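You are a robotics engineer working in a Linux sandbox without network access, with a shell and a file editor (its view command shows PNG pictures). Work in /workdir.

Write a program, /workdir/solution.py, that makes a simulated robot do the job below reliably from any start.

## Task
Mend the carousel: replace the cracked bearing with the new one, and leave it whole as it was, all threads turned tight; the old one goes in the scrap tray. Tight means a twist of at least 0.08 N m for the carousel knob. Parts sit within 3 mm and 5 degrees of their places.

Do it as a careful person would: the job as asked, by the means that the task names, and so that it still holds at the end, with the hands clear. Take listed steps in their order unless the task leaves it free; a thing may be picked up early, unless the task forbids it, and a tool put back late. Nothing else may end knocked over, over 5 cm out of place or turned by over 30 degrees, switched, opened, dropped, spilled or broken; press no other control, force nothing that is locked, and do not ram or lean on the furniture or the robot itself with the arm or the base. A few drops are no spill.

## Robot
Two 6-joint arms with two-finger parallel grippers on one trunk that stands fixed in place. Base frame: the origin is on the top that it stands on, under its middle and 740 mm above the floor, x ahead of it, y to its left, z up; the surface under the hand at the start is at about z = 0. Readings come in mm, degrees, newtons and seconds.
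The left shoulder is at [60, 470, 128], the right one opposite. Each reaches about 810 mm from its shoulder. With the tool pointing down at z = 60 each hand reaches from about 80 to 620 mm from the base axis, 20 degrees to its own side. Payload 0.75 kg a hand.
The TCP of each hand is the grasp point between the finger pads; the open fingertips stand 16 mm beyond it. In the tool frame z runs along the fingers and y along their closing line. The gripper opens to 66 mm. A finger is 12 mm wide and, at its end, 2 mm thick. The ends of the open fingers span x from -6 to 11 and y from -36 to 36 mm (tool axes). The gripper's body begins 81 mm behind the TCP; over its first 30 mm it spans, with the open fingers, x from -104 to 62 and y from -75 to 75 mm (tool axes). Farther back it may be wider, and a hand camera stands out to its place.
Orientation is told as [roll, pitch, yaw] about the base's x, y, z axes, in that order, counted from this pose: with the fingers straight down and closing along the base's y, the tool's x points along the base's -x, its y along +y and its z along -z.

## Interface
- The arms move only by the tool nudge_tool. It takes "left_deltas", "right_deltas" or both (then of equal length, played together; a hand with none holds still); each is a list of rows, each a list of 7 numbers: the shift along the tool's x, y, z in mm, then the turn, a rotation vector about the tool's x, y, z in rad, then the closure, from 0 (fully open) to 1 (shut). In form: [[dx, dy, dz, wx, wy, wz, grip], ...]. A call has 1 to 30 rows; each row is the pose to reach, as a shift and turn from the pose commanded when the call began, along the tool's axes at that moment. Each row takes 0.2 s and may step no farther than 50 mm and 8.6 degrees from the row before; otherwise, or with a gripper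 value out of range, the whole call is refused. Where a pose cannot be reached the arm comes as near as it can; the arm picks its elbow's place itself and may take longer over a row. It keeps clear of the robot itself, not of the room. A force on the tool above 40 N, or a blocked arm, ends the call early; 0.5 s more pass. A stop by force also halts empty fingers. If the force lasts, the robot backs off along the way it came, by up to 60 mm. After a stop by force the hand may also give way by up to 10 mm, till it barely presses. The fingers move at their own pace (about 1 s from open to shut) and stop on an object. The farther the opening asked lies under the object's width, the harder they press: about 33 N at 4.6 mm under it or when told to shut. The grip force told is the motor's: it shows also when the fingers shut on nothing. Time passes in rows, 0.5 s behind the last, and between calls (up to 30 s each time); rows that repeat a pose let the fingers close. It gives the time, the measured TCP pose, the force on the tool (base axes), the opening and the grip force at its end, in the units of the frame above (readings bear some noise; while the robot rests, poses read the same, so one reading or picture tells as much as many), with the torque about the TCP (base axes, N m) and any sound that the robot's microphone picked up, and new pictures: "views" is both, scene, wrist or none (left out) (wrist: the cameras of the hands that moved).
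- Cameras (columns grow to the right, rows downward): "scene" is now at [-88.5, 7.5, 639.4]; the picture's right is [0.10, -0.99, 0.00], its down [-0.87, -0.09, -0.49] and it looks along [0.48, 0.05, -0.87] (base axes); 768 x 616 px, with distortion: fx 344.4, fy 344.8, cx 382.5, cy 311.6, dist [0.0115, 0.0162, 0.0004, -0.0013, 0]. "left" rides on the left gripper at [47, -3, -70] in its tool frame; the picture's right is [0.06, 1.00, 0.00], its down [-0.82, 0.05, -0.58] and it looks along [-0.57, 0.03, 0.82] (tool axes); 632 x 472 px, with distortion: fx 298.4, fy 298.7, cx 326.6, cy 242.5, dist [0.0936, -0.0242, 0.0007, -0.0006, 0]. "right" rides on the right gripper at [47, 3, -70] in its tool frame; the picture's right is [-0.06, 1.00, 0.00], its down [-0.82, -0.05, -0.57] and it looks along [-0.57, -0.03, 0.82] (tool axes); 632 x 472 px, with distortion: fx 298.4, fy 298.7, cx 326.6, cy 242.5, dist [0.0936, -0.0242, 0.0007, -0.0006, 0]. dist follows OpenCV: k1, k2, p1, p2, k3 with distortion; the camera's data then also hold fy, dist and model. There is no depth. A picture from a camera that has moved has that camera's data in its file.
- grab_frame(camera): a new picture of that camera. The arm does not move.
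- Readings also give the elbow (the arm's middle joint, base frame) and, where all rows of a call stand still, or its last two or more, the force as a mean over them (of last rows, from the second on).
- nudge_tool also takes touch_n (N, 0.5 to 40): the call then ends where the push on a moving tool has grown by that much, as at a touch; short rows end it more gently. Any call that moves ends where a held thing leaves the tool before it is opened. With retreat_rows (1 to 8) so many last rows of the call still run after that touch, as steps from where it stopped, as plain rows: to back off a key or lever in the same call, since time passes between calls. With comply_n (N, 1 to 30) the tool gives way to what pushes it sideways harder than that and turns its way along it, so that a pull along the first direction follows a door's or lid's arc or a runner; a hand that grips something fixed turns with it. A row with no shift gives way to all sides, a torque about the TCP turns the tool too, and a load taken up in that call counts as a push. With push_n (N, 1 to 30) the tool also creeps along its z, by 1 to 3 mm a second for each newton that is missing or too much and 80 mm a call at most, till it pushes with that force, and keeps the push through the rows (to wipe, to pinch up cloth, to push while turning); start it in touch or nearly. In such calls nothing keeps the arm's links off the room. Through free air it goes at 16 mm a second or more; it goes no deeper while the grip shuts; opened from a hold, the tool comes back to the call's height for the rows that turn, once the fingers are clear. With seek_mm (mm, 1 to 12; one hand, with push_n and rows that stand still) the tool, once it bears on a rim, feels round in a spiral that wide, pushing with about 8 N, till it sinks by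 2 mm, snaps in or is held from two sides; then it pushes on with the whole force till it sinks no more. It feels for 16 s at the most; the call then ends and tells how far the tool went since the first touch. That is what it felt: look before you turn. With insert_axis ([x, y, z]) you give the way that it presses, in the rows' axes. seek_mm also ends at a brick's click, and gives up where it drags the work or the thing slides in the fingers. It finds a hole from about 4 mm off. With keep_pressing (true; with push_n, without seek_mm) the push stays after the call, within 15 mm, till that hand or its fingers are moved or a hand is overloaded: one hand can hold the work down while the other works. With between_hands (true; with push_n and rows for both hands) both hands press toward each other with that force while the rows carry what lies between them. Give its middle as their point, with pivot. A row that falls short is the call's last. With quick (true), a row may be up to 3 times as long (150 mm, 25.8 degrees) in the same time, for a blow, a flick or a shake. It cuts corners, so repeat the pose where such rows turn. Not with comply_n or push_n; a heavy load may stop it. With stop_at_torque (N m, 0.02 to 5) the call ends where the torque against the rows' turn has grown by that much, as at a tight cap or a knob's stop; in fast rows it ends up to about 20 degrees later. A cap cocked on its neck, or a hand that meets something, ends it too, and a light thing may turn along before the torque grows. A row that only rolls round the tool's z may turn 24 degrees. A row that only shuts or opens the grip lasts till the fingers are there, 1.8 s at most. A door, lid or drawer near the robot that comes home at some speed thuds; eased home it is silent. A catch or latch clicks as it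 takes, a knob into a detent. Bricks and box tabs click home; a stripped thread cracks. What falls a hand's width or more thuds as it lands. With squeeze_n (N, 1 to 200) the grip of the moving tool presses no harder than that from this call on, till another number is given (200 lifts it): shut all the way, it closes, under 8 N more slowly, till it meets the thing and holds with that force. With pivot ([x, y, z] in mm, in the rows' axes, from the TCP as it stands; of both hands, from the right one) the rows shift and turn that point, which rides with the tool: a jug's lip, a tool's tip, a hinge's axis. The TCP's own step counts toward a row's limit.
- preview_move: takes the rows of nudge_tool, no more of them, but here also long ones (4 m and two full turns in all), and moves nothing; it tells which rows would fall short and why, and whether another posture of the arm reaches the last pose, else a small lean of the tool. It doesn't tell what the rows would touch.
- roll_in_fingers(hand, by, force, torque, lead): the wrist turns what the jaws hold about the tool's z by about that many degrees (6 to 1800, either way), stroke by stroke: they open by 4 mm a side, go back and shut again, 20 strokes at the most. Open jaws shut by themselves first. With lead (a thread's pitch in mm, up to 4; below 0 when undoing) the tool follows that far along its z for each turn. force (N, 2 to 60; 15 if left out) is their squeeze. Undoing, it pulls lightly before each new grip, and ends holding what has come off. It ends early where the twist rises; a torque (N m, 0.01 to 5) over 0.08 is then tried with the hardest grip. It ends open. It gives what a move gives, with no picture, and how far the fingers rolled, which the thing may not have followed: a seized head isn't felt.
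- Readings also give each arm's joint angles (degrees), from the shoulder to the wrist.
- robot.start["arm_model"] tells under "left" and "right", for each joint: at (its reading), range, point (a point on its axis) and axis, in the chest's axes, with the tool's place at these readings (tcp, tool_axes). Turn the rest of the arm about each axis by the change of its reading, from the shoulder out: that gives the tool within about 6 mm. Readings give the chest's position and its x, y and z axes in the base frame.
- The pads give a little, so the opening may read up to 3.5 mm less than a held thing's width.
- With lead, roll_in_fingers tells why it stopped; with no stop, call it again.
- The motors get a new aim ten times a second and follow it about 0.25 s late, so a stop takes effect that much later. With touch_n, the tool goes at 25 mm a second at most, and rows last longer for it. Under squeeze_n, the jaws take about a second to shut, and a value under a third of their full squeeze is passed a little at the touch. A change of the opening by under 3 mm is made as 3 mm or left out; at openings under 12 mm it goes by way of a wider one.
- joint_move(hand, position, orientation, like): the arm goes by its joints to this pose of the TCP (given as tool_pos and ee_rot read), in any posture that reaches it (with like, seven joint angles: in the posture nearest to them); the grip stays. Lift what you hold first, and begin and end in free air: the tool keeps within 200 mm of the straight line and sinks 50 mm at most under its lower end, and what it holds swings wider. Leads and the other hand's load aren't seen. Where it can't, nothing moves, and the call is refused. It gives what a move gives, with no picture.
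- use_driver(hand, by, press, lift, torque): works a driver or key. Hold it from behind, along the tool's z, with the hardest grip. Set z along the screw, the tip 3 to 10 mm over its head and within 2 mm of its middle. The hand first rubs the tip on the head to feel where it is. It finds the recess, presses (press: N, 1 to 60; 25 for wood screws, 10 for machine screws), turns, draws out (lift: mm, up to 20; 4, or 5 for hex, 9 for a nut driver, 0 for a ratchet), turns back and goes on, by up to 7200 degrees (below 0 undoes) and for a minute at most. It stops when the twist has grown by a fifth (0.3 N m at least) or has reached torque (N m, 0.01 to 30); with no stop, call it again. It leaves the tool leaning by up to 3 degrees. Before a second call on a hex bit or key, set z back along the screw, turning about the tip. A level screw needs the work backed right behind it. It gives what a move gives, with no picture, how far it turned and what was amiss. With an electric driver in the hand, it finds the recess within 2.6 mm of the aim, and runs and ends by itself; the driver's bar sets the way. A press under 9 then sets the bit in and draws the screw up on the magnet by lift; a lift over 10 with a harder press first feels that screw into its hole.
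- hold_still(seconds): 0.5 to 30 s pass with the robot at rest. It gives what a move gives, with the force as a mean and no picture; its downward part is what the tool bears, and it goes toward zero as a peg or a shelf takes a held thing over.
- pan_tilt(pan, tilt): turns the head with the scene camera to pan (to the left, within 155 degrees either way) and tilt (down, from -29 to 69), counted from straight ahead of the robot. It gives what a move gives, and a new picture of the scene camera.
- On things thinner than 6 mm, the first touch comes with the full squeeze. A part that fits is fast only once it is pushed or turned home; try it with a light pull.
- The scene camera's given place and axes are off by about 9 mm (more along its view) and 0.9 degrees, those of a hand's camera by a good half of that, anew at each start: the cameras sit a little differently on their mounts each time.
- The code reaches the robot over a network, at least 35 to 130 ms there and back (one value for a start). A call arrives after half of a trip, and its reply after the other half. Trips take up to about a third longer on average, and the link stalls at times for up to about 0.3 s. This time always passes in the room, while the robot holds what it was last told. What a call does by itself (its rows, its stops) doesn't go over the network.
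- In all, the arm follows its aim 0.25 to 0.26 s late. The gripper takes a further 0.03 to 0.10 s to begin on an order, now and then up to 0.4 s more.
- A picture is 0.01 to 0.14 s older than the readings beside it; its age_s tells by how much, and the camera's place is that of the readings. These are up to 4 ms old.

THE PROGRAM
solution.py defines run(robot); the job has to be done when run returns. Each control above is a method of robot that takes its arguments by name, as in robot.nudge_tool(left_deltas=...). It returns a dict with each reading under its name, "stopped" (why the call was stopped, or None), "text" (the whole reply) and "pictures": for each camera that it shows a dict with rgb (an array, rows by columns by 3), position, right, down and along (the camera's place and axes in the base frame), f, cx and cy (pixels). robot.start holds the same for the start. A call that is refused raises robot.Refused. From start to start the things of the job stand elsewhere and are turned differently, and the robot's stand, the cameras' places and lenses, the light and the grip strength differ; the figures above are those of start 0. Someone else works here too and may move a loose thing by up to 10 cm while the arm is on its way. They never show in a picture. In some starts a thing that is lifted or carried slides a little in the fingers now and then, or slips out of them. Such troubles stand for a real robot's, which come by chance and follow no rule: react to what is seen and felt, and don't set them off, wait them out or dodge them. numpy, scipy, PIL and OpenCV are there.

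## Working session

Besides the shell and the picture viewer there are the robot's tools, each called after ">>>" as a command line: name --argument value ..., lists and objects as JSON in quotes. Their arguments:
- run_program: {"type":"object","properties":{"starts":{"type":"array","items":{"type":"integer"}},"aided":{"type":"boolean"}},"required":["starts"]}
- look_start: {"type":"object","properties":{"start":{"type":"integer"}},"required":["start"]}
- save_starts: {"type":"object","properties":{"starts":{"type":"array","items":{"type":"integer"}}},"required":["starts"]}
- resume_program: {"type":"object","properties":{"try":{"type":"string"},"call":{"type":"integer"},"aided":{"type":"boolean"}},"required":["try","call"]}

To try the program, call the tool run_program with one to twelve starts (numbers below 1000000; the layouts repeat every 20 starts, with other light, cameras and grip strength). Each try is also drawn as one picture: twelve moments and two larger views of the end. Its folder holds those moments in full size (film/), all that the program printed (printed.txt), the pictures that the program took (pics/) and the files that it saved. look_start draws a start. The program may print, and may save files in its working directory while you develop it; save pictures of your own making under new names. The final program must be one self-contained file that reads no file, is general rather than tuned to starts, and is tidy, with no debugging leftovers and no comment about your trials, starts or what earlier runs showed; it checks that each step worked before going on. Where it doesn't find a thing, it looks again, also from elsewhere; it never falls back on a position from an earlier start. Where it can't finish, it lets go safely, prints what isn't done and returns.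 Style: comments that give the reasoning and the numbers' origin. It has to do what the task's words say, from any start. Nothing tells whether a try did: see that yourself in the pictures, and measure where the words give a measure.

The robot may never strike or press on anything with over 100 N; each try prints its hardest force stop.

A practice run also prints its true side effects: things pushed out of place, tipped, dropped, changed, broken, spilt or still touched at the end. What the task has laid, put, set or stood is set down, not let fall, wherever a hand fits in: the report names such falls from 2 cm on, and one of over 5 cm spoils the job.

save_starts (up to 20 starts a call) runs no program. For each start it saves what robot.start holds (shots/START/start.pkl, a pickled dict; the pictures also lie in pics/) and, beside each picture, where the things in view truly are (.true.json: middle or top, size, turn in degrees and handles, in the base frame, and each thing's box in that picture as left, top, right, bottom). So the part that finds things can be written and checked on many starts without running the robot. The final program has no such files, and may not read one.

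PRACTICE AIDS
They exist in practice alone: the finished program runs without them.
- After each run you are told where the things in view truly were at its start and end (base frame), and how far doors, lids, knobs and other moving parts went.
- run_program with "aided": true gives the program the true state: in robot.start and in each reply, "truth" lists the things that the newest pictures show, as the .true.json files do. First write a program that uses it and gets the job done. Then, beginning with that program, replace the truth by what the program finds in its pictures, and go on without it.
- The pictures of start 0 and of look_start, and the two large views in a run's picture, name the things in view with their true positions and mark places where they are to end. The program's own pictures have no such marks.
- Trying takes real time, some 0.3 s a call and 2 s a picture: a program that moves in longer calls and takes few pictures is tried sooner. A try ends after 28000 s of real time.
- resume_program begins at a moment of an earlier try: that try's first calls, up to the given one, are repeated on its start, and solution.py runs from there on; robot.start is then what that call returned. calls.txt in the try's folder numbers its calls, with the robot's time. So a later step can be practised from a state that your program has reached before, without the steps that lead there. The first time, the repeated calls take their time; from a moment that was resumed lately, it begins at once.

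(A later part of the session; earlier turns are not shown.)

View /workdir/v/a.png

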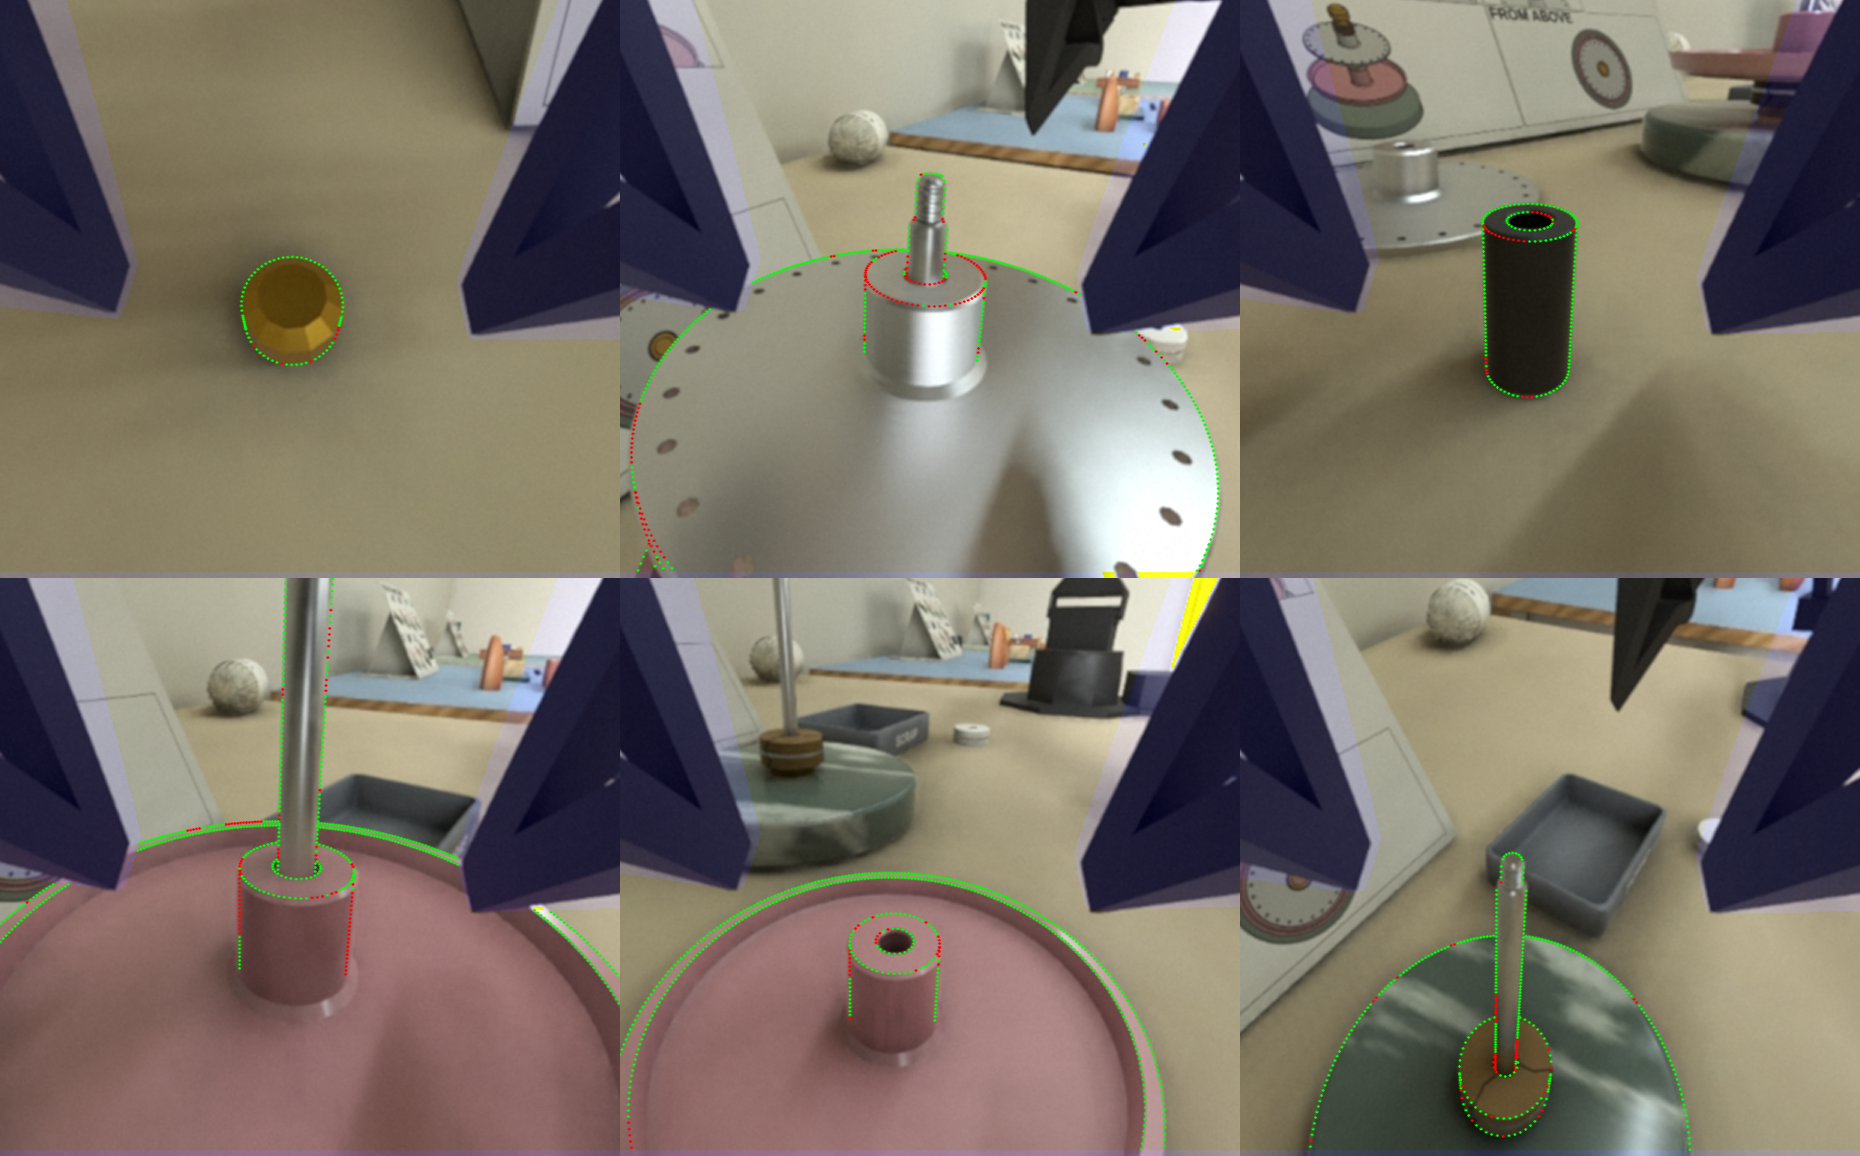

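```bash
cd /workdir && ls -la . final src exp runs && wc -l final/*.py src/*.py *.py
```

```text
.:
total 96
drwxr-xr-x 11 agent agent 4096 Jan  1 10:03 .
drwxr-xr-x 22 root  root  4096 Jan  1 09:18 ..
drwxr-xr-x  2 agent agent 4096 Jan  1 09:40 __pycache__
-rw-r--r--  1 agent agent  783 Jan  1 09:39 an1.py
-rw-r--r--  1 agent agent  463 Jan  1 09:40 an2.py
-rw-r--r--  1 agent agent 2775 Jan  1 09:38 ba.py
-rw-r--r--  1 agent agent 5028 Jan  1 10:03 ba2.py
-rw-r--r--  1 agent agent  624 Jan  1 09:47 crop.py
-rw-r--r--  1 agent agent 1279 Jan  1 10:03 dev.py
drwxr-xr-x  2 agent agent 4096 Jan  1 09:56 exp
drwxr-xr-x  2 agent agent 4096 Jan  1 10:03 final
-rw-r--r--  1 agent agent 2775 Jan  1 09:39 fing1.py
-rw-r--r--  1 agent agent 3427 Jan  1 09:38 fit1.py
-rw-r--r--  1 agent agent  615 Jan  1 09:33 mont.py
drwxr-xr-x  2 agent agent 4096 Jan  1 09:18 pics
drwxr-xr-x  8 agent agent 4096 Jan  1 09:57 runs
drwxr-xr-x 22 agent agent 4096 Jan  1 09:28 shots
-rw-r--r--  1 agent agent 5262 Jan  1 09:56 solution.py
drwxr-xr-x  3 agent agent 4096 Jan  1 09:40 src
drwxr-xr-x  3 agent agent 4096 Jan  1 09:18 start0
drwxr-xr-x  2 agent agent 4096 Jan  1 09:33 v

exp:
total 32
drwxr-xr-x  2 agent agent 4096 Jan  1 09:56 .
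drwxr-xr-x 11 agent agent 4096 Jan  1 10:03 ..
-rw-r--r--  1 agent agent 1476 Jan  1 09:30 e1.py
-rw-r--r--  1 agent agent 1435 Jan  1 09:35 e2.py
-rw-r--r--  1 agent agent 1035 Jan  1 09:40 e3.py
-rw-r--r--  1 agent agent  870 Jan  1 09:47 e4.py
-rw-r--r--  1 agent agent 2415 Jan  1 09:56 e5.py
-rw-r--r--  1 agent agent 2847 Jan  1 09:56 lib.py

final:
total 28
drwxr-xr-x  2 agent agent 4096 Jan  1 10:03 .
drwxr-xr-x 11 agent agent 4096 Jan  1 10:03 ..
-rw-r--r--  1 agent agent 1377 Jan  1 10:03 a_geometry.py
-rw-r--r--  1 agent agent 3705 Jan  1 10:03 b_shapes.py
-rw-r--r--  1 agent agent 9708 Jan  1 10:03 c_view.py

runs:
total 32
drwxr-xr-x  8 agent agent 4096 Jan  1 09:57 .
drwxr-xr-x 11 agent agent 4096 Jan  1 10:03 ..
drwxr-xr-x  4 agent agent 4096 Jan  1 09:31 002_start7
drwxr-xr-x  4 agent agent 4096 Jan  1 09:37 003_start10
drwxr-xr-x  4 agent agent 4096 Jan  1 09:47 004_start10
drwxr-xr-x  4 agent agent 4096 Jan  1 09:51 005_start10
drwxr-xr-x  4 agent agent 4096 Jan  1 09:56 006_start10
drwxr-xr-x  4 agent agent 4096 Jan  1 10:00 007_start10

src:
total 28
drwxr-xr-x  3 agent agent 4096 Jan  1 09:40 .
drwxr-xr-x 11 agent agent 4096 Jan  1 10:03 ..
drwxr-xr-x  2 agent agent 4096 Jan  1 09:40 __pycache__
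-rw-r--r--  1 agent agent 2560 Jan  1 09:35 base.py
-rw-r--r--  1 agent agent 1131 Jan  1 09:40 kin.py
-rw-r--r--  1 agent agent 4298 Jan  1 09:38 vis0.py
   58 final/a_geometry.py
   73 final/b_shapes.py
  177 final/c_view.py
   47 src/base.py
   21 src/kin.py
   76 src/vis0.py
    9 an1.py
    7 an2.py
   43 ba.py
   74 ba2.py
   11 crop.py
   26 dev.py
   43 fing1.py
   57 fit1.py
   11 mont.py
   87 solution.py
  820 total
```

```bash
cd /workdir && cat final/a_geometry.py final/b_shapes.py final/c_view.py
```

```text
import cv2
import numpy as np
from scipy.spatial.transform import Rotation

UP = np.array([0.0, 0.0, 1.0])
TOOL_DOWN = np.diag([-1.0, 1.0, -1.0])  # the tool's axes at roll = pitch = yaw = 0


def norm(v):
    return float(np.linalg.norm(v))


def unit(v):
    return v / np.maximum(np.linalg.norm(v, axis=-1, keepdims=True), 1e-12)


def turn(rotvec):
    return Rotation.from_rotvec(np.asarray(rotvec, float)).as_matrix()


def rotvec(R):
    return Rotation.from_matrix(R).as_rotvec()


def turn_onto(a, b):
    """The smallest turn that takes direction a to direction b."""
    w = np.cross(a, b)
    return turn(unit(w) * np.arctan2(norm(w), a @ b))


def angle_between(a, b):
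    return float(np.degrees(np.arctan2(norm(np.cross(a, b)), a @ b)))


def across(a):
    """Two directions at right angles to a and to each other."""
    e = unit(np.cross([0, 1, 0] if abs(a[1]) < 0.9 else [1, 0, 0], a))
    return e, np.cross(a, e)


def level(v):
    return np.array([v[0], v[1], 0.0])


def heading(azimuth):
    return np.array([np.cos(azimuth), np.sin(azimuth), 0.0])


def tool_axes(azimuth, tilt):
    """Fingers down, raised by tilt degrees toward the azimuth, the hand's camera underneath."""
    return turn(azimuth * UP) @ turn([0, -np.radians(tilt), 0]) @ TOOL_DOWN


def nearest_rotation(M):
    u, _, vt = np.linalg.svd(np.asarray(M, float))
    return u @ vt


class Shape:
    """A turned part. Its profile is a list of (radius, height) from the foot out, up and in again.

    rims: the profile's corners that show as a line even within the outline.
    """

    def __init__(self, name, profile, rims=(), faint=()):
        self.name = name
        self.profile = np.array(profile, float)
        self.rims, self.faint = rims, faint
        self.radius, self.height = self.profile.max(0)
        d = unit(np.diff(self.profile, axis=0))
        self.normals = np.c_[d[:, 1], -d[:, 0]]

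    def contour(self, foot, axis, eye, spacing):
        """Points on the lines that the part shows to an eye, with the lines' directions."""
        e1, e2 = across(axis)
        x, y, z = np.array([e1, e2, axis]) @ (eye - foot)
        out, toward = max(np.hypot(x, y), 1e-6), np.arctan2(y, x)
        found = []

        def facing(k, angles):
            r, h = self.profile[k]
            return self.normals[k, 0] * (out * np.cos(angles) - r) + self.normals[k, 1] * (z - h) > 0

        def add(k, part, angles, direction):
            r, h = (self.profile[k] + np.outer(part, self.profile[k + 1] - self.profile[k])).T
            u = np.outer(np.cos(angles + toward), e1) + np.outer(np.sin(angles + toward), e2)
            found.append(np.c_[foot + np.outer(h, axis) + r[:, None] * u, direction(u), 0 * r + k, part, u])

        for k in range(len(self.normals)):
            (r0, h0), (r1, h1) = self.profile[k:k + 2]
            before, after = self.normals[max(k - 1, 0)], self.normals[k]
            if k not in self.faint and before[0] * after[1] - before[1] * after[0] > 0:
                n = max(16, int(2 * np.pi * r0 / spacing))
                angles = np.arange(n) * 2 * np.pi / n
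                below, above = facing(k - 1, angles), facing(k, angles)
                angles = angles[(below | above) if k in self.rims else (below ^ above)]
                add(k, 0 * angles, angles, lambda u: np.cross(axis, u))
            if after[0] > 0.3:
                graze = (r0 - after[1] / after[0] * (z - h0)) / out
                n = int(np.hypot(r1 - r0, h1 - h0) / spacing + 0.5)
                for side in (-1, 1) if abs(graze) < 0.97 and n else ():
                    add(k, (np.arange(n) + 0.5) / n, np.full(n, side * np.arccos(graze)),
                        lambda u: unit((h1 - h0) * axis + (r1 - r0) * u))
        return np.vstack(found)

    def hides(self, foot, axis, eye, points):
        """For each point, whether the part stands between it and the eye."""
        reach = np.linalg.norm(points - eye, axis=1)
        ray = (points - eye) / reach[:, None]
        ez, rz = (eye - foot) @ axis, ray @ axis + 1e-9
        e, r = eye - foot - ez * axis, ray - np.outer(rz, axis)
        a, b, c = (r * r).sum(1), r @ e, e @ e
        hidden = np.zeros(len(points), bool)
        # Shrunk by a hair, so that the part does not hide its own outline.
        for (r0, h0), (r1, h1) in zip(self.profile[:-1] - [0.05, 0], self.profile[1:] - [0.05, 0]):
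            if h0 == h1:
                t = (h0 - ez) / rz
                rr = a * t * t + 2 * b * t + c
                hidden |= (t > 0) & (t < reach - 1.5) & (rr >= min(r0, r1) ** 2) & (rr <= max(r0, r1) ** 2)
                continue
            slope = (r1 - r0) / (h1 - h0)
            g, m = r0 + slope * (ez - h0), slope * rz
            qa, qb = a - m * m + 1e-12, b - g * m
            disc = qb * qb - qa * (c - g * g)
            for side in (-1, 1):
                t = (side * np.sqrt(np.maximum(disc, 0)) - qb) / qa
                h = ez + t * rz
                hidden |= (disc > 0) & (t > 0) & (t < reach - 1.5) & (h >= min(h0, h1)) & (h <= max(h0, h1))
        return hidden


class View:
    """A picture, with the place (eye) and the axes (rows: right, down, along) of its camera."""

    def __init__(self, picture):
        self.rgb = np.ascontiguousarray(picture["rgb"][:, :, :3])
        self.eye = np.array(picture["position"], float)
        self.axes = nearest_rotation([picture["right"], picture["down"], picture["along"]])
        self.focal = np.array([picture["f"], picture.get("fy", picture["f"])], float)
        self.centre = np.array([picture["cx"], picture["cy"]], float)
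        self.dist = np.array(picture.get("dist", np.zeros(5)), float)
        # The lens blurs light, not grey values: only in linear light does an edge keep its place.
        self.light = cv2.GaussianBlur((self.rgb.astype(np.float32) / 255) ** 2.2, (0, 0), 0.7)
        self.free = np.zeros(self.rgb.shape[:2], np.uint8)  # 1 where no finger is in the way
        self.free[4:-4, 4:-4] = 1

    def project(self, points):
        c = (points - self.eye) @ self.axes.T
        x, y = np.moveaxis(np.clip(c[..., :2] / np.maximum(c[..., 2:], 1), -30, 30), -1, 0)
        k1, k2, p1, p2, k3 = self.dist
        r2 = np.minimum(x * x + y * y, 2.5)  # the lens's formula holds only as far as the corners
        gain = 1 + r2 * (k1 + r2 * (k2 + r2 * k3))
        return self.centre + self.focal * np.stack([x * gain + 2 * p1 * x * y + p2 * (r2 + 2 * x * x),
                                                    y * gain + 2 * p2 * x * y + p1 * (r2 + 2 * y * y)], -1)

    def rays(self, pixels):
        matrix = np.array([[self.focal[0], 0, self.centre[0]], [0, self.focal[1], self.centre[1]], [0, 0, 1]])
        xy = cv2.undistortPoints(np.asarray(pixels, float).reshape(-1, 1, 2), matrix, self.dist).reshape(-1, 2)
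        return unit(np.c_[xy, np.ones(len(xy))] @ self.axes)

    def at_height(self, pixels, z):
        rays = self.rays(pixels)
        return self.eye + rays * ((z - self.eye[2]) / np.minimum(rays[:, 2:], -1e-3))

    def sample(self, image, pixels, how=cv2.INTER_LINEAR):
        return cv2.remap(image, np.ascontiguousarray(pixels, np.float32), None, how, borderMode=cv2.BORDER_REPLICATE)

    def shows(self, pixels):
        return self.sample(self.free, pixels[:, None], cv2.INTER_NEAREST)[:, 0] > 0

    def block(self, corners, margin):
        """Marks the convex body with these corners as in the way."""
        part = np.linspace(0, 1, 9)[:, None, None, None]
        points = (corners[:, None] * part + corners[None] * (1 - part)).reshape(-1, 3)
        points = points[(points - self.eye) @ self.axes[2] > 8]
        if len(points):
            hull = cv2.convexHull(np.round(self.project(points)).astype(np.int32))
            cv2.fillConvexPoly(self.free, hull, 0)
            cv2.polylines(self.free, [hull], True, 0, 2 * margin)

    def normals(self, points, directions):
        pixels = self.project(points)
        t = unit(self.project(points + 0.1 * directions) - pixels)
        return pixels, np.c_[-t[:, 1], t[:, 0]]

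    def edges(self, pixels, normals, reach):
        """The likeliest edge within reach of each pixel along its normal: its offset and its contrast."""
        steps = np.arange(-reach - 1.5, reach + 1.6, 0.5)
        along = np.c_[normals[:, 1], -normals[:, 0]][:, None]
        line = pixels[:, None] + steps[:, None] * normals[:, None]
        light = sum(self.sample(self.light, line + s * along) for s in (-1, 0, 1)) / 3
        slope = np.linalg.norm(light[:, 2:] - light[:, :-2], axis=2)
        left, mid, right = slope[:, :-2], slope[:, 1:-1], slope[:, 2:]
        # Grain grows with the root of the light, so that is what a slope is measured against.
        contrast = 100 * mid / np.sqrt(light[:, 2:-2].mean(2) + 0.01) * ((mid > left) & (mid >= right))
        offset = steps[2:-2] + 0.25 * (left - right) / np.minimum(left - 2 * mid + right, -1e-9)
        best = (np.minimum(contrast, 15) * np.exp(-(steps[2:-2] / reach) ** 2)).argmax(1)
        rows = np.arange(len(best))
        return np.clip(offset[rows, best], -reach, reach), contrast[rows, best]


class Fit:
    """Lays the outline of parts that share one axis on the edges in a picture.

    parts: (shape, height of its foot along the axis). others: (shape, foot, axis) that may hide them.
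    spread: how far off the guess may be, as a covariance of its shift (mm) and turn (rad).
    """

    def __init__(self, view, parts, foot, axis, spread, others=(), search=True):
        self.view, self.parts, self.others = view, parts, list(others)
        self.foot, self.axis = np.array(foot, float), np.array(axis, float)
        self.prior, self.moved = np.linalg.inv(spread), np.zeros(6)
        self.known, self.quality, self.count = np.zeros((6, 6)), 0.0, 0
        if search:
            self.search(spread)
        for reach in (5, 4, 3, 2, 2):
            self.refine(reach)

    def outline(self, spacing):
        """The visible points of the outline, about spacing pixels apart, their pixels and normals."""
        view = self.view
        bodies = [(shape, self.foot + h * self.axis, self.axis) for shape, h in self.parts]
        rows = []
        for i, (shape, foot, axis) in enumerate(bodies):
            step = spacing * norm(foot + shape.height / 2 * axis - view.eye) / view.focal[0]
            c = shape.contour(foot, axis, view.eye, step)
            rows.append(np.c_[c, np.full(len(c), i)])
        rows = np.vstack(rows)
        rows = rows[view.shows(view.project(rows[:, :3]))]
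        for shape, foot, axis in bodies + self.others:
            rows = rows[~shape.hides(foot, axis, view.eye, rows[:, :3])]
        self.rows = rows
        return (rows[:, :3], *view.normals(rows[:, :3], rows[:, 3:6]))

    def slopes(self, points):
        """How the points' pixels change with a shift and with a turn about the foot."""
        pixels = self.view.project(points)
        shift = np.stack([self.view.project(points + 0.01 * e) - pixels for e in np.eye(3)], -1) / 0.01
        return np.concatenate([shift, np.cross((points - self.foot)[:, None], shift)], -1)

    def move(self, change):
        self.foot, self.axis = self.foot + change[:3], turn(change[3:]) @ self.axis
        self.moved += change

    def search(self, spread):
        """Tries all likely shifts and sizes of the outline in the picture, and moves to the best."""
        points, pixels, normals = self.outline(3)
        if len(points) < 15:
            return
        slopes = self.slopes(points)
        mean = slopes.mean(0)
        scatter = mean @ spread @ mean.T + 4 * np.eye(2)
        reach = int(min(3 * np.sqrt(scatter.diagonal().max()), 90))
        sight = points.mean(0) - self.view.eye
        size = np.sqrt(sight @ spread[:3, :3] @ sight) / (sight @ sight)
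        middle = pixels.mean(0)
        extent = np.linalg.norm(pixels - middle, axis=1).mean()
        sizes = np.linspace(-1, 1, 2 * min(int(size * extent), 6) + 3) * min(2 * size, 0.25)

        grey = cv2.GaussianBlur(np.sqrt(self.view.light + 0.01), (0, 0), 0.7)
        gx, gy = cv2.Sobel(grey, -1, 1, 0), cv2.Sobel(grey, -1, 0, 1)
        pad = reach + 120
        maps = []
        for a in np.arange(8) * np.pi / 8:
            # An edge counts as far as it runs the outline's way; strong ones count no more than clear ones.
            with_it, against = (np.linalg.norm(gx * np.cos(b) + gy * np.sin(b), axis=2) for b in (a, a + np.pi / 2))
            m = cv2.GaussianBlur(np.clip((with_it - against) / 0.15, 0, 1).astype(np.float32), (0, 0), 0.8)
            maps.append(np.pad(np.where(self.view.free > 0, m, 0.25), pad, constant_values=0.25))
        bins = np.round(np.arctan2(normals[:, 1], normals[:, 0]) * 8 / np.pi).astype(int) % 8
        shifts = np.stack(np.meshgrid(*[np.arange(-reach, reach + 1)] * 2), -1)
        unlikely = np.einsum("ijk,kl,ijl->ij", shifts, np.linalg.inv(scatter), shifts)
        best = (-np.inf, pixels)
        for s in sizes:
            scaled = middle + (pixels - middle) * (1 + s)
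            corner = np.round(scaled).astype(int) + pad - reach
            score = sum(maps[k][y:y + 2 * reach + 1, x:x + 2 * reach + 1] for (x, y), k in zip(corner, bins))
            score = score / len(bins) - 0.01 * (unlikely + (s / size) ** 2)
            if score.max() > best[0]:
                best = (score.max(), scaled + shifts.reshape(-1, 2)[score.argmax()])
        J = slopes.reshape(-1, 6) / np.sqrt(len(points))
        wanted = (best[1] - pixels).ravel() / np.sqrt(len(points))
        self.move(np.linalg.solve(J.T @ J + self.prior, J.T @ wanted))

    def refine(self, reach):
        points, pixels, normals = self.outline(3)
        self.count = len(points)
        if self.count < 15:
            self.quality = 0.0
            return
        offset, contrast = self.view.edges(pixels, normals, reach)
        J = np.einsum("ni,nij->nj", normals, self.slopes(points))
        change = np.zeros(6)
        for _ in range(5):
            miss = offset - J @ change
            # Neighbouring points err alike, so each counts as if it were off by a whole pixel.
            weight = np.clip((contrast - 1) / 5, 0, 1) / (1 + (miss / (0.3 * reach)) ** 2) ** 2
            self.known = J.T @ (J * weight[:, None])
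            change = np.linalg.solve(self.known + self.prior, J.T @ (weight * offset) - self.prior @ self.moved)
        self.move(change)
        self.miss, self.weight, self.normal = offset - J @ change, weight, normals
        self.quality = float(np.mean((abs(self.miss) < 0.8) & (contrast > 2.5)))


def spread_of(shift, tilt):
    """A covariance from a shift's (mm, one number or three) and a turn's (degrees) standard deviation."""
    return np.diag(np.r_[np.ones(3) * shift, np.ones(3) * np.radians(tilt)] ** 2)
```

```bash
cd /workdir && cat dev.py ba2.py src/base.py src/kin.py src/fing1.py exp/lib.py exp/e5.py
```

```text
import glob,pickle,numpy as np,cv2
np.set_printoptions(precision=2,suppress=True,linewidth=220)
def src(upto='z'):
    return ''.join(open(f).read() for f in sorted(glob.glob('/workdir/final/*.py')) if f.split('/')[-1][0]<=upto)
def load(f):
    L=pickle.load(open(f,'rb'))
    for n,k,o in L:
        for p in o.get('pictures',{}).values():
            if p['rgb'].ndim<3: p['rgb']=cv2.imdecode(p['rgb'],1)[:,:,::-1].copy()
    return L
def overlay(v,fits,sc=2,mask=True):
    im=v.rgb[:,:,::-1].copy()
    if mask: im[(v.free==0),0]+=30
    im=cv2.resize(im,None,fx=sc,fy=sc,interpolation=cv2.INTER_CUBIC)
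    for f in fits:
        P,uv,n=f.outline(3)
        if len(P)==0: continue
        off,c=v.edges(uv,n,2)
        for q,o,cc in zip(uv,off,c):
            cv2.circle(im,(int(round(((q[0]+.5)*sc-.5)*16)),int(round(((q[1]+.5)*sc-.5)*16))),12,(0,255,0) if abs(o)<0.8 and cc>2.5 else (0,0,255),-1,cv2.LINE_AA,4)
    return im
def grid(ims,cols,path='/workdir/v/a.png'):
    H=max(i.shape[0] for i in ims);W=max(i.shape[1] for i in ims)
    ims=[cv2.copyMakeBorder(np.ascontiguousarray(i),0,H-i.shape[0],0,W-i.shape[1],0) for i in ims]
    while len(ims)%cols: ims.append(ims[0]*0)
    cv2.imwrite(path,np.vstack([np.hstack(ims[i:i+cols]) for i in range(0,len(ims),cols)]))
from dev import *
exec(src('c'))
import sys; sys.path[:0]=['exp','src']
from lib import camoff, rpy2R
P=dict(b_r=75,b_z=26,b_c=2,b_r0=74.5,b_z0=0.5,seat=14,sp=4,sh=147,st=3,tip=1.8,tz=156.8,
 o_r=18,o_h=4.6,d0r=62.6,d0z=3.2,d1r=65.3,d1z=12.5,d2r=62,d_h=12.5,d_o=4.6,s_r=9,s_o=4.6,e0=0.6,e1=4,e_r=56.3,e_h=13,e_o=4.6,c_r=14,c_o=4.6,k_n=8,k0=9,k1=11.8,k2=22,k_r=13.3,k_t=8.8)
def mk(P):
    globals().update(P)
    return {'base':(Shape('base',[(0,0),(b_r0,0),(b_r,b_z0+1),(b_r,b_z-b_c),(b_r-b_c,b_z),(seat,b_z),(seat,32),(sp,32),(sp,sh),(st,sh+1),(st,tz),(tip,158),(0,158)],(6,),(1,2,8,10)),0),
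    'old':(Shape('old',[(o_h,0),(o_r,0),(o_r,16),(o_h,16),(o_h,0)],(2,3)),32),
    'dish':(Shape('dish',[(d_o,0),(18,0),(d0r,d0z),(d1r,d1z),(d2r,d1z),(58,5),(d_h,4),(d_h,30),(d_o,30),(d_o,0)],(2,3,4,7,8)),48),
    'spacer':(Shape('spacer',[(s_o,0),(s_r,0),(s_r,34),(s_o,34),(s_o,0)],(2,3)),78),
    'disc':(Shape('disc',[(e_o,0),(e_r,e0),(e_r,e1),(e_h,e1),(e_h,24),(e_o,24),(e_o,0)],(1,2,4,5)),112),
    'collar':(Shape('collar',[(c_o,0),(c_r,0),(c_r,12),(c_o,12),(c_o,0)],(2,3)),136),
    'knob':(Shape('knob',[(3,0),(k_n,0),(k_n,k0),(k_r,k1),(k_r,k2),(k_t,26),(0,26)],()),149)}
HULL=np.array([(7.8,0,16),(-2.8,0,16),(7.8,2,16),(-2.8,2,16),(29,0,-48),(-24,0,-48),(29,24,-48),(-24,24,-48),(-24,0,-75),(-24,24,-75)])
def mkview(o,h,off,last):
    v=View(o['pictures'][h]); Rt=rpy2R(last[h+'_ee_rot']); pt=np.array(last[h+'_tool_pos']); v.eye=v.eye+Rt@off
    for s in (-1,1): v.block(pt+((HULL+[0,last[h+'_gripper_width']/2,0])*[1,s,1])@Rt.T,3)
    return v
ALL=['base','old','dish','spacer','disc','collar','knob']
def dataset():
    s0=pickle.load(open('shots/10/start.pkl','rb')); off={h:camoff(s0,h) for h in ('left','right')}; D=[]
    L=load('runs/003_start10/log.pkl')
    for n,k,o in L[5:16]: D.append((mkview(o,'left',off['left'],o),[250,50,0],Z,ALL))
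    L=load('runs/007_start10/log.pkl'); last=None
    for n,k,o in L[1:]:
        if 'left_tool_pos' in o: last=o
        for h in o.get('pictures',{}):
            if h=='scene': continue
            v=mkview(o,h,off[h],last); T={t['name']:t for t in o['truth'] if 'centre' in t}
            names={'old':'cracked bearing','dish':'ring dish','spacer':'spacer sleeve','disc':'earring disc','collar':'walnut collar','knob':'carousel knob'}
            globals().setdefault('ST',{}).update(T); on=['base']
            for nm in ALL[1:]:
                t=ST.get(names[nm])
                if t is None and nm!='old': break
                if t is None or (abs(t['foot_top_z'][0]-M[nm][1])<1.5 and np.hypot(t['centre'][0]-243,t['centre'][1]-51)<4): on.append(nm)
            if h=='left':
                if np.hypot(*(np.array(last['left_tool_pos'][:2])-[243,51]))<70 and (last['left_gripper_width']>60 or 'collar' in on): D.append((v,[243,51,0],Z,on))
                for nm in ALL[2:]:
                    t=ST.get(names[nm])
                    if t and nm not in on and t['foot_top_z'][0]<1 and np.hypot(*(np.array(last['left_tool_pos'][:2])-t['centre'][:2]))<40 and last['left_gripper_width']>60: D.append((v,t['centre'][:2]+[-M[nm][1]],Z,[nm]))
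    s0=pickle.load(open('shots/7/start.pkl','rb')); L=load('runs/002_start7/log.pkl')
    for n,k,o in L[13:]:
        if 'left_tool_pos' in o: last=o
        if 'right' in o['pictures']: D.append((mkview(o,'right',camoff(s0,'right'),last),[300,150,0],Z,ALL))
    return D
def ba(F,P,free,its):
    for it in range(its):
        M=mk(P); Ms=[mk(dict(P,**{f:P[f]+0.01})) for f in free]; H=np.eye(len(free))*1.0; b=np.zeros(len(free))
        for f,names in F:
            f.parts=[M[n] for n in names]; f.refine(2); f.refine(2)
            if f.quality<0.45: continue
            R=f.rows; uv=f.view.project(R[:,:3]); J=np.einsum('ni,nij->nj',f.normal,f.slopes(R[:,:3])); w=f.weight
            def pos(M):
                Y=np.zeros((len(R),3))
                for i,nm in enumerate(names):
                    m=R[:,11]==i; pr=M[nm][0].profile; k=R[m,6].astype(int); t=R[m,7:8]; rz=pr[k]*(1-t)+pr[k+1]*t
                    Y[m]=f.foot+(M[nm][1]+rz[:,1:])*f.axis+rz[:,:1]*R[m,8:11]
                return f.view.project(Y)
            u0=pos(M); Jp=np.stack([((pos(m)-u0)*f.normal).sum(1)/0.01 for m in Ms],1)
            A=J.T@(J*w[:,None])+f.prior; B=J.T@(Jp*w[:,None]); H+=Jp.T@(Jp*w[:,None])-B.T@np.linalg.solve(A,B); b+=Jp.T@(w*f.miss)
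        d=np.linalg.solve(H,b)
        for k,x in zip(free,d): P[k]+=1.3*np.clip(x,-.7,.7)
    print({k:round(float(P[k]),2) for k in P}); print(np.round([f.quality for f,_ in F],2))
Z=UP; M=mk(P)
if __name__=='__main__':
    F=[]
    for v,c,a,names in dataset():
        h=M[names[0]][1] if len(names)==1 else 0
        f=Fit(v,[(M[n][0],M[n][1]-h) for n in names],np.array(c)+h*Z,a,spread_of(6,2)); f.foot=f.foot-h*f.axis; f.prior=np.linalg.inv(spread_of(30,10)); f.moved[:]=0; F.append((f,names))
    print(np.round([f.quality for f,_ in F],2))
    ba(F,P,list(P),10)
    grid([overlay(f.view,[f],1.5)[::-1,::-1][130:,170:790] for f,_ in [F[i] for i in (12,20,27,30,33,34)]],3)
import numpy as np, cv2, pickle, os, sys, time
from scipy.spatial.transform import Rotation as Rot
R0=np.diag([-1.,1,-1])
def rpy2R(a): return Rot.from_euler('xyz',a,degrees=True).as_matrix()@R0
def R2rpy(R): return Rot.from_matrix(R@R0).as_euler('xyz',degrees=True)
def rv(v): return Rot.from_rotvec(v).as_matrix()
def toolR(az,tilt,roll=0):
    """tool z points along azimuth az, tilted from straight down by tilt; camera underneath for roll 0"""
    return rv([0,0,np.radians(az)])@rv([0,-np.radians(tilt),0])@R0@rv([0,0,np.radians(roll)])
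SH={'left':np.array([60,470,128.]),'right':np.array([60,-470,128.])}
def azim(hand,p): return np.degrees(np.arctan2(p[1]-SH[hand][1],p[0]-SH[hand][0]))
class Rec:
    def __init__(s,robot):
        s.r=robot; s.log=[('start',{},robot.start)]; s.last=robot.start; s.Refused=robot.Refused; s.start=robot.start
    def __getattr__(s,n):
        f=getattr(s.r,n)
        def g(**k):
            o=f(**k); s.log.append((n,k,o))
            if 'left_tool_pos' in o: s.last=o
            return o
        return g
    def save(s,name='log.pkl'):
        out=[]
        for n,k,o in s.log:
            o=dict(o)
            if 'pictures' in o:
                o['pictures']={c:dict(p,rgb=cv2.imencode('.png',p['rgb'][:,:,::-1])[1]) for c,p in o['pictures'].items()}
            out.append((n,k,o))
        pickle.dump(out,open(name,'wb'))
def brief(o,h):
    return f"t={o['t']} {h} p={o[h+'_tool_pos']} r={o[h+'_ee_rot']} F={o[h+'_ft_force']} T={o[h+'_ft_torque']} w={o[h+'_gripper_width']} g={o[h+'_grasp_force']} q={o[h+'_joint angles']} stop={o['stopped']}"
class Arm0:
    """minimal command tracking for experiments"""
    def __init__(s,r,h): s.r=r; s.h=h; s.p=None; s.R=None; s.grip=0.
    def jm(s,p,R):
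        o=s.r.joint_move(hand=s.h,position=list(map(float,p)),orientation=list(map(float,R2rpy(R))))
        s.p=np.array(p,float); s.R=R; return o
    def go(s,p=None,R=None,grip=None,step=25,hold=0,**k):
        p=s.p if p is None else np.array(p,float); R=s.R if R is None else R
        if grip is not None: s.grip=grip
        d=s.R.T@(p-s.p); w=Rot.from_matrix(s.R.T@R).as_rotvec()
        n=int(max(1,np.ceil(np.linalg.norm(d)/step),np.ceil(np.degrees(np.linalg.norm(w))/8)))
        rows=[[*map(float,d*t),*map(float,w*t),float(s.grip)] for t in np.arange(1,n+1)/n]
        rows+=[rows[-1]]*hold
        o=s.r.nudge_tool(**{s.h+'_deltas':rows},**k); s.p=p; s.R=R; o['cmd']=(s.h,p.copy(),R.copy()); return o
    def meas(s):
        o=s.r.last; return np.array(o[s.h+'_tool_pos']),rpy2R(o[s.h+'_ee_rot'])
from base import *
class Kin:
    def __init__(s,start,h):
        m=start['arm_model'][h]; J=[0,1,3,4,5,6]
        ax=np.array(start['chest axes']); o=np.array([0,0,128.])
        s.q0=np.radians(np.array(m['at'])[J]); s.P=np.array(m['point'])[J]+o; s.A=np.array(m['axis'])[J]; s.A/=np.linalg.norm(s.A,axis=1)[:,None]
        s.p=np.array(m['tcp'])+o; u,_,vt=np.linalg.svd(np.array(m['tool_axes']).T); s.R=u@vt
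    def fk(s,q):
        R=np.eye(3); t=np.zeros(3); A=[];P=[]
        for a,p,d in zip(s.A,s.P,q-s.q0):
            A.append(R@a);P.append(R@p+t); Q=rv(a*d); t=t+R@(p-Q@p); R=R@Q
        p=R@s.p+t; A=np.array(A);P=np.array(P)
        return p,R@s.R,np.vstack([np.cross(A,p-P).T,A.T]),P
    def ik(s,p,R,q):
        q=q.copy(); W=np.array([1,1,1,200,200,200.])
        for i in range(30):
            p1,R1,J,_=s.fk(q); e=np.r_[p-p1,Rot.from_matrix(R@R1.T).as_rotvec()]*W; J=J*W[:,None]
            d=np.linalg.solve(J.T@J+25*np.eye(6),J.T@e); q+=d*min(1,0.3/max(abs(d).max(),1e-9))
            if abs(d).max()<1e-5: break
        return q
def qof(o,h): return np.radians(np.array(o[h+'_joint angles'])[[0,1,3,4,5,6]])
import sys; sys.path[:0]=['/workdir','/workdir/src']
from an1 import *
from kin import *
from fing1 import corners
np.set_printoptions(precision=2,suppress=True,linewidth=200)
def camoff(s,h):
    v=View(s['pictures'][h]); Rt=rpy2R(s[h+'_ee_rot']); pt=np.array(s[h+'_tool_pos'])
    Rc=v.R@Rt; Cc=Rt.T@(v.C-pt); (a1,b1,l1),(a2,b2,l2)=corners(v); r=[]
    for p,q in ((a1,a2),(b1,b2)):
        d1,d2=Rc.T@p,Rc.T@q
        t=np.linalg.lstsq(np.c_[-d1,d2],[0,66,0],rcond=None)[0]; r.append(Cc+(t[0]*d1+t[1]*d2)/2)
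    return np.array([2.5,0,16])-np.mean(r,0)
class Arm1(Arm0):
    def setup(s,start,off=None):
        s.K=Kin(start,s.h); s.off=camoff(start,s.h) if off is None else np.array(off); print('cam off',s.h,s.off)
    def view(s):
        pic=s.r.grab_frame(camera=s.h)['pictures'][s.h]; v=View(pic); v.C=v.C+s.meas()[1]@s.off; v.C0=v.C.copy(); return v
    def app(s,c,names,z=158):
        v=s.view(); m={k:M[k] for k in names}; coarse(v,c,m); refine(v,c,m)
        Q=v.R0.T@v.R; top=v.C0+Q@(c+z*Z-v.C); a=Q@Z; print('app',top-c-z*Z,np.degrees(a[:2])); return top-z*a,a
    def settle(s,p,R,n=4,tol=1.0,**k):
        for i in range(n):
            pm,Rm=s.meas()
            if i and np.linalg.norm(p-pm)<tol and np.degrees(Rot.from_matrix(R@Rm.T).magnitude())<0.6: break
            o=s.go(s.p+(p-pm),R@Rm.T@s.R,hold=1,**k)
        pm,Rm=s.meas(); print('settle',i,p-pm,np.degrees(Rot.from_matrix(R@Rm.T).as_rotvec())); return o
def lean(a):
    w=np.cross(Z,a); return rv(w*np.arcsin(np.linalg.norm(w))/max(np.linalg.norm(w),1e-9))
def tr(o,nm): return [(t['centre'],t['yaw'],t['tilt']) for t in o.get('truth',[]) if nm in t['name'] and 'centre' in t]
def rollz(a,deg,dz=0,per=22,hold=0,**k):
    n=int(np.ceil(abs(deg)/per)); rows=[[0,0,float(dz*t),0,0,float(np.radians(deg)*t),float(a.grip)] for t in np.arange(1,n+1)/n]; rows+=[rows[-1]]*hold
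    o=a.r.nudge_tool(**{a.h+'_deltas':rows},**k); a.p=a.p+a.R[:,2]*dz; a.R=a.R@rv([0,0,np.radians(deg)]); o['cmd']=(a.h,a.p.copy(),a.R.copy()); return o
def start_unscrew(robot,r):
    T={t['name']:t for t in robot.start['truth']}
    c=np.array(T['marble carousel base']['centre']); c[2]=0
    A={h:Arm1(r,h) for h in ('left','right')}
    for h in A: A[h].setup(robot.start)
    a=A['left']; b=A['right']
    az=azim('right',c); u=np.array([np.cos(np.radians(az)),np.sin(np.radians(az)),0])
    b.jm(c-170*u+270*Z,toolR(az,40)); b.go(c-110*u+170*Z,toolR(az,50))
    az=azim('left',c); a.jm(c+250*Z,toolR(az,0))
    a.settle(c+225*Z,toolR(az,0))
    for hh in (215,200,171):
        p,ax=a.app(c,list(M)); a.settle(p+hh*ax,lean(ax)@toolR(az,0))
    p,ax=a.app(c,list(M))
    return a,b,c
def hd(az): return np.array([np.cos(np.radians(az)),np.sin(np.radians(az)),0])
def inplane(h,p,R):
    z=R[:,2]; return rv([0,0,np.radians(azim(h,p))-np.arctan2(z[1],z[0])])@R
TIP=np.array([2.5,0,10])
def run(robot):
    r=Rec(robot); s0=pickle.load(open('/workdir/shots/10/start.pkl','rb'))
    try:
        a=Arm1(r,'left'); b=Arm1(r,'right'); a.setup(s0); b.setup(s0); a.grip=1
        c=np.array([244,51,0.])
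        a.p=np.array([254.147,51.166,215.118]); a.R=rpy2R(R2rpy(np.array([[-0.08920966548716804, -0.9940755525723957, 0.06209211996339329], [-0.9960050400189867, 0.08878826774344749, -0.009518601152003528], [0.0039491569278261845, -0.06269321565367934, -0.998025032186346]])))
        rollz(a,150)
        def put(spot,h,Rt):
            R=inplane('left',spot,Rt) if abs(Rt[2,2])<0.97 else rv([0,0,np.radians(azim('left',spot)-azim('left',c))])@Rt
            t=np.array([*spot,0.]); a.go(t+a.p[2]*Z,R); a.go(t+(h+20)*Z,hold=1); a.settle(t+(h+8)*Z,R,n=2)
            for i in range(6):
                o=a.go(a.p-3*Z,hold=1); print('down',brief(o,'left'))
                if o['left_ft_force'][2]>5: break
            a.go(grip=0,views='wrist'); o=a.go(a.p+40*Z-R[:,2]*20,views='wrist'); print([ (t['name'],t['centre'],t['tilt']) for t in o['truth'] if 'centre' in t and np.hypot(*(np.array(t['centre'][:2])-spot))<50]); a.go(np.r_[a.p[:2],230])
        put([330,420],20,a.R)
        names=[n for n in M if n!='knob']
        for nm,zg,spot in (('collar',143,[330,350]),('disc',128,[330,240]),('spacer',100,[220,290]),('dish',69,[130,200])):
            az=azim('left',c); Rt=toolR(az,35)
            a.go(c+230*Z-40*hd(az),Rt); 
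            p,ax=c,Z
            for back in (40,20,0):
                R=lean(ax)@Rt; a.settle(p+zg*ax-R@TIP-R[:,2]*back,R,n=3)
                p,ax=a.app(c,names,zg)
            o=a.go(grip=1,squeeze_n=20,views='wrist'); print('shut',brief(o,'left')); r.grab_frame(camera='right')
            up=158-M[nm][3]+20; p0=a.p.copy()
            for t in np.arange(1,5)/4:
                o=a.go(p0+ax*(up+8)*t,step=10); print('up',brief(o,'left'),tr(o,nm),tr(o,'base'))
            r.grab_frame(camera='right'); r.grab_frame(camera='left')
            a.go(np.r_[a.p[:2],max(a.p[2],230)])
            put(spot,zg-M[nm][3]+7,R); names.remove(nm)
        az=azim('left',c)
        for back,ht,tilt in ((20,200,20),(30,160,40),(30,120,50),(50,60,45),(20,50,35)):
            a.go(c+ht*Z-back*hd(az),toolR(az,tilt),hold=1,views='wrist')
        r.grab_frame(camera='scene');r.grab_frame(camera='right')
        print(a.p.tolist(),R2rpy(a.R).tolist())
    finally:
        r.save()cat: src/fing1.py: No such file or directory
```

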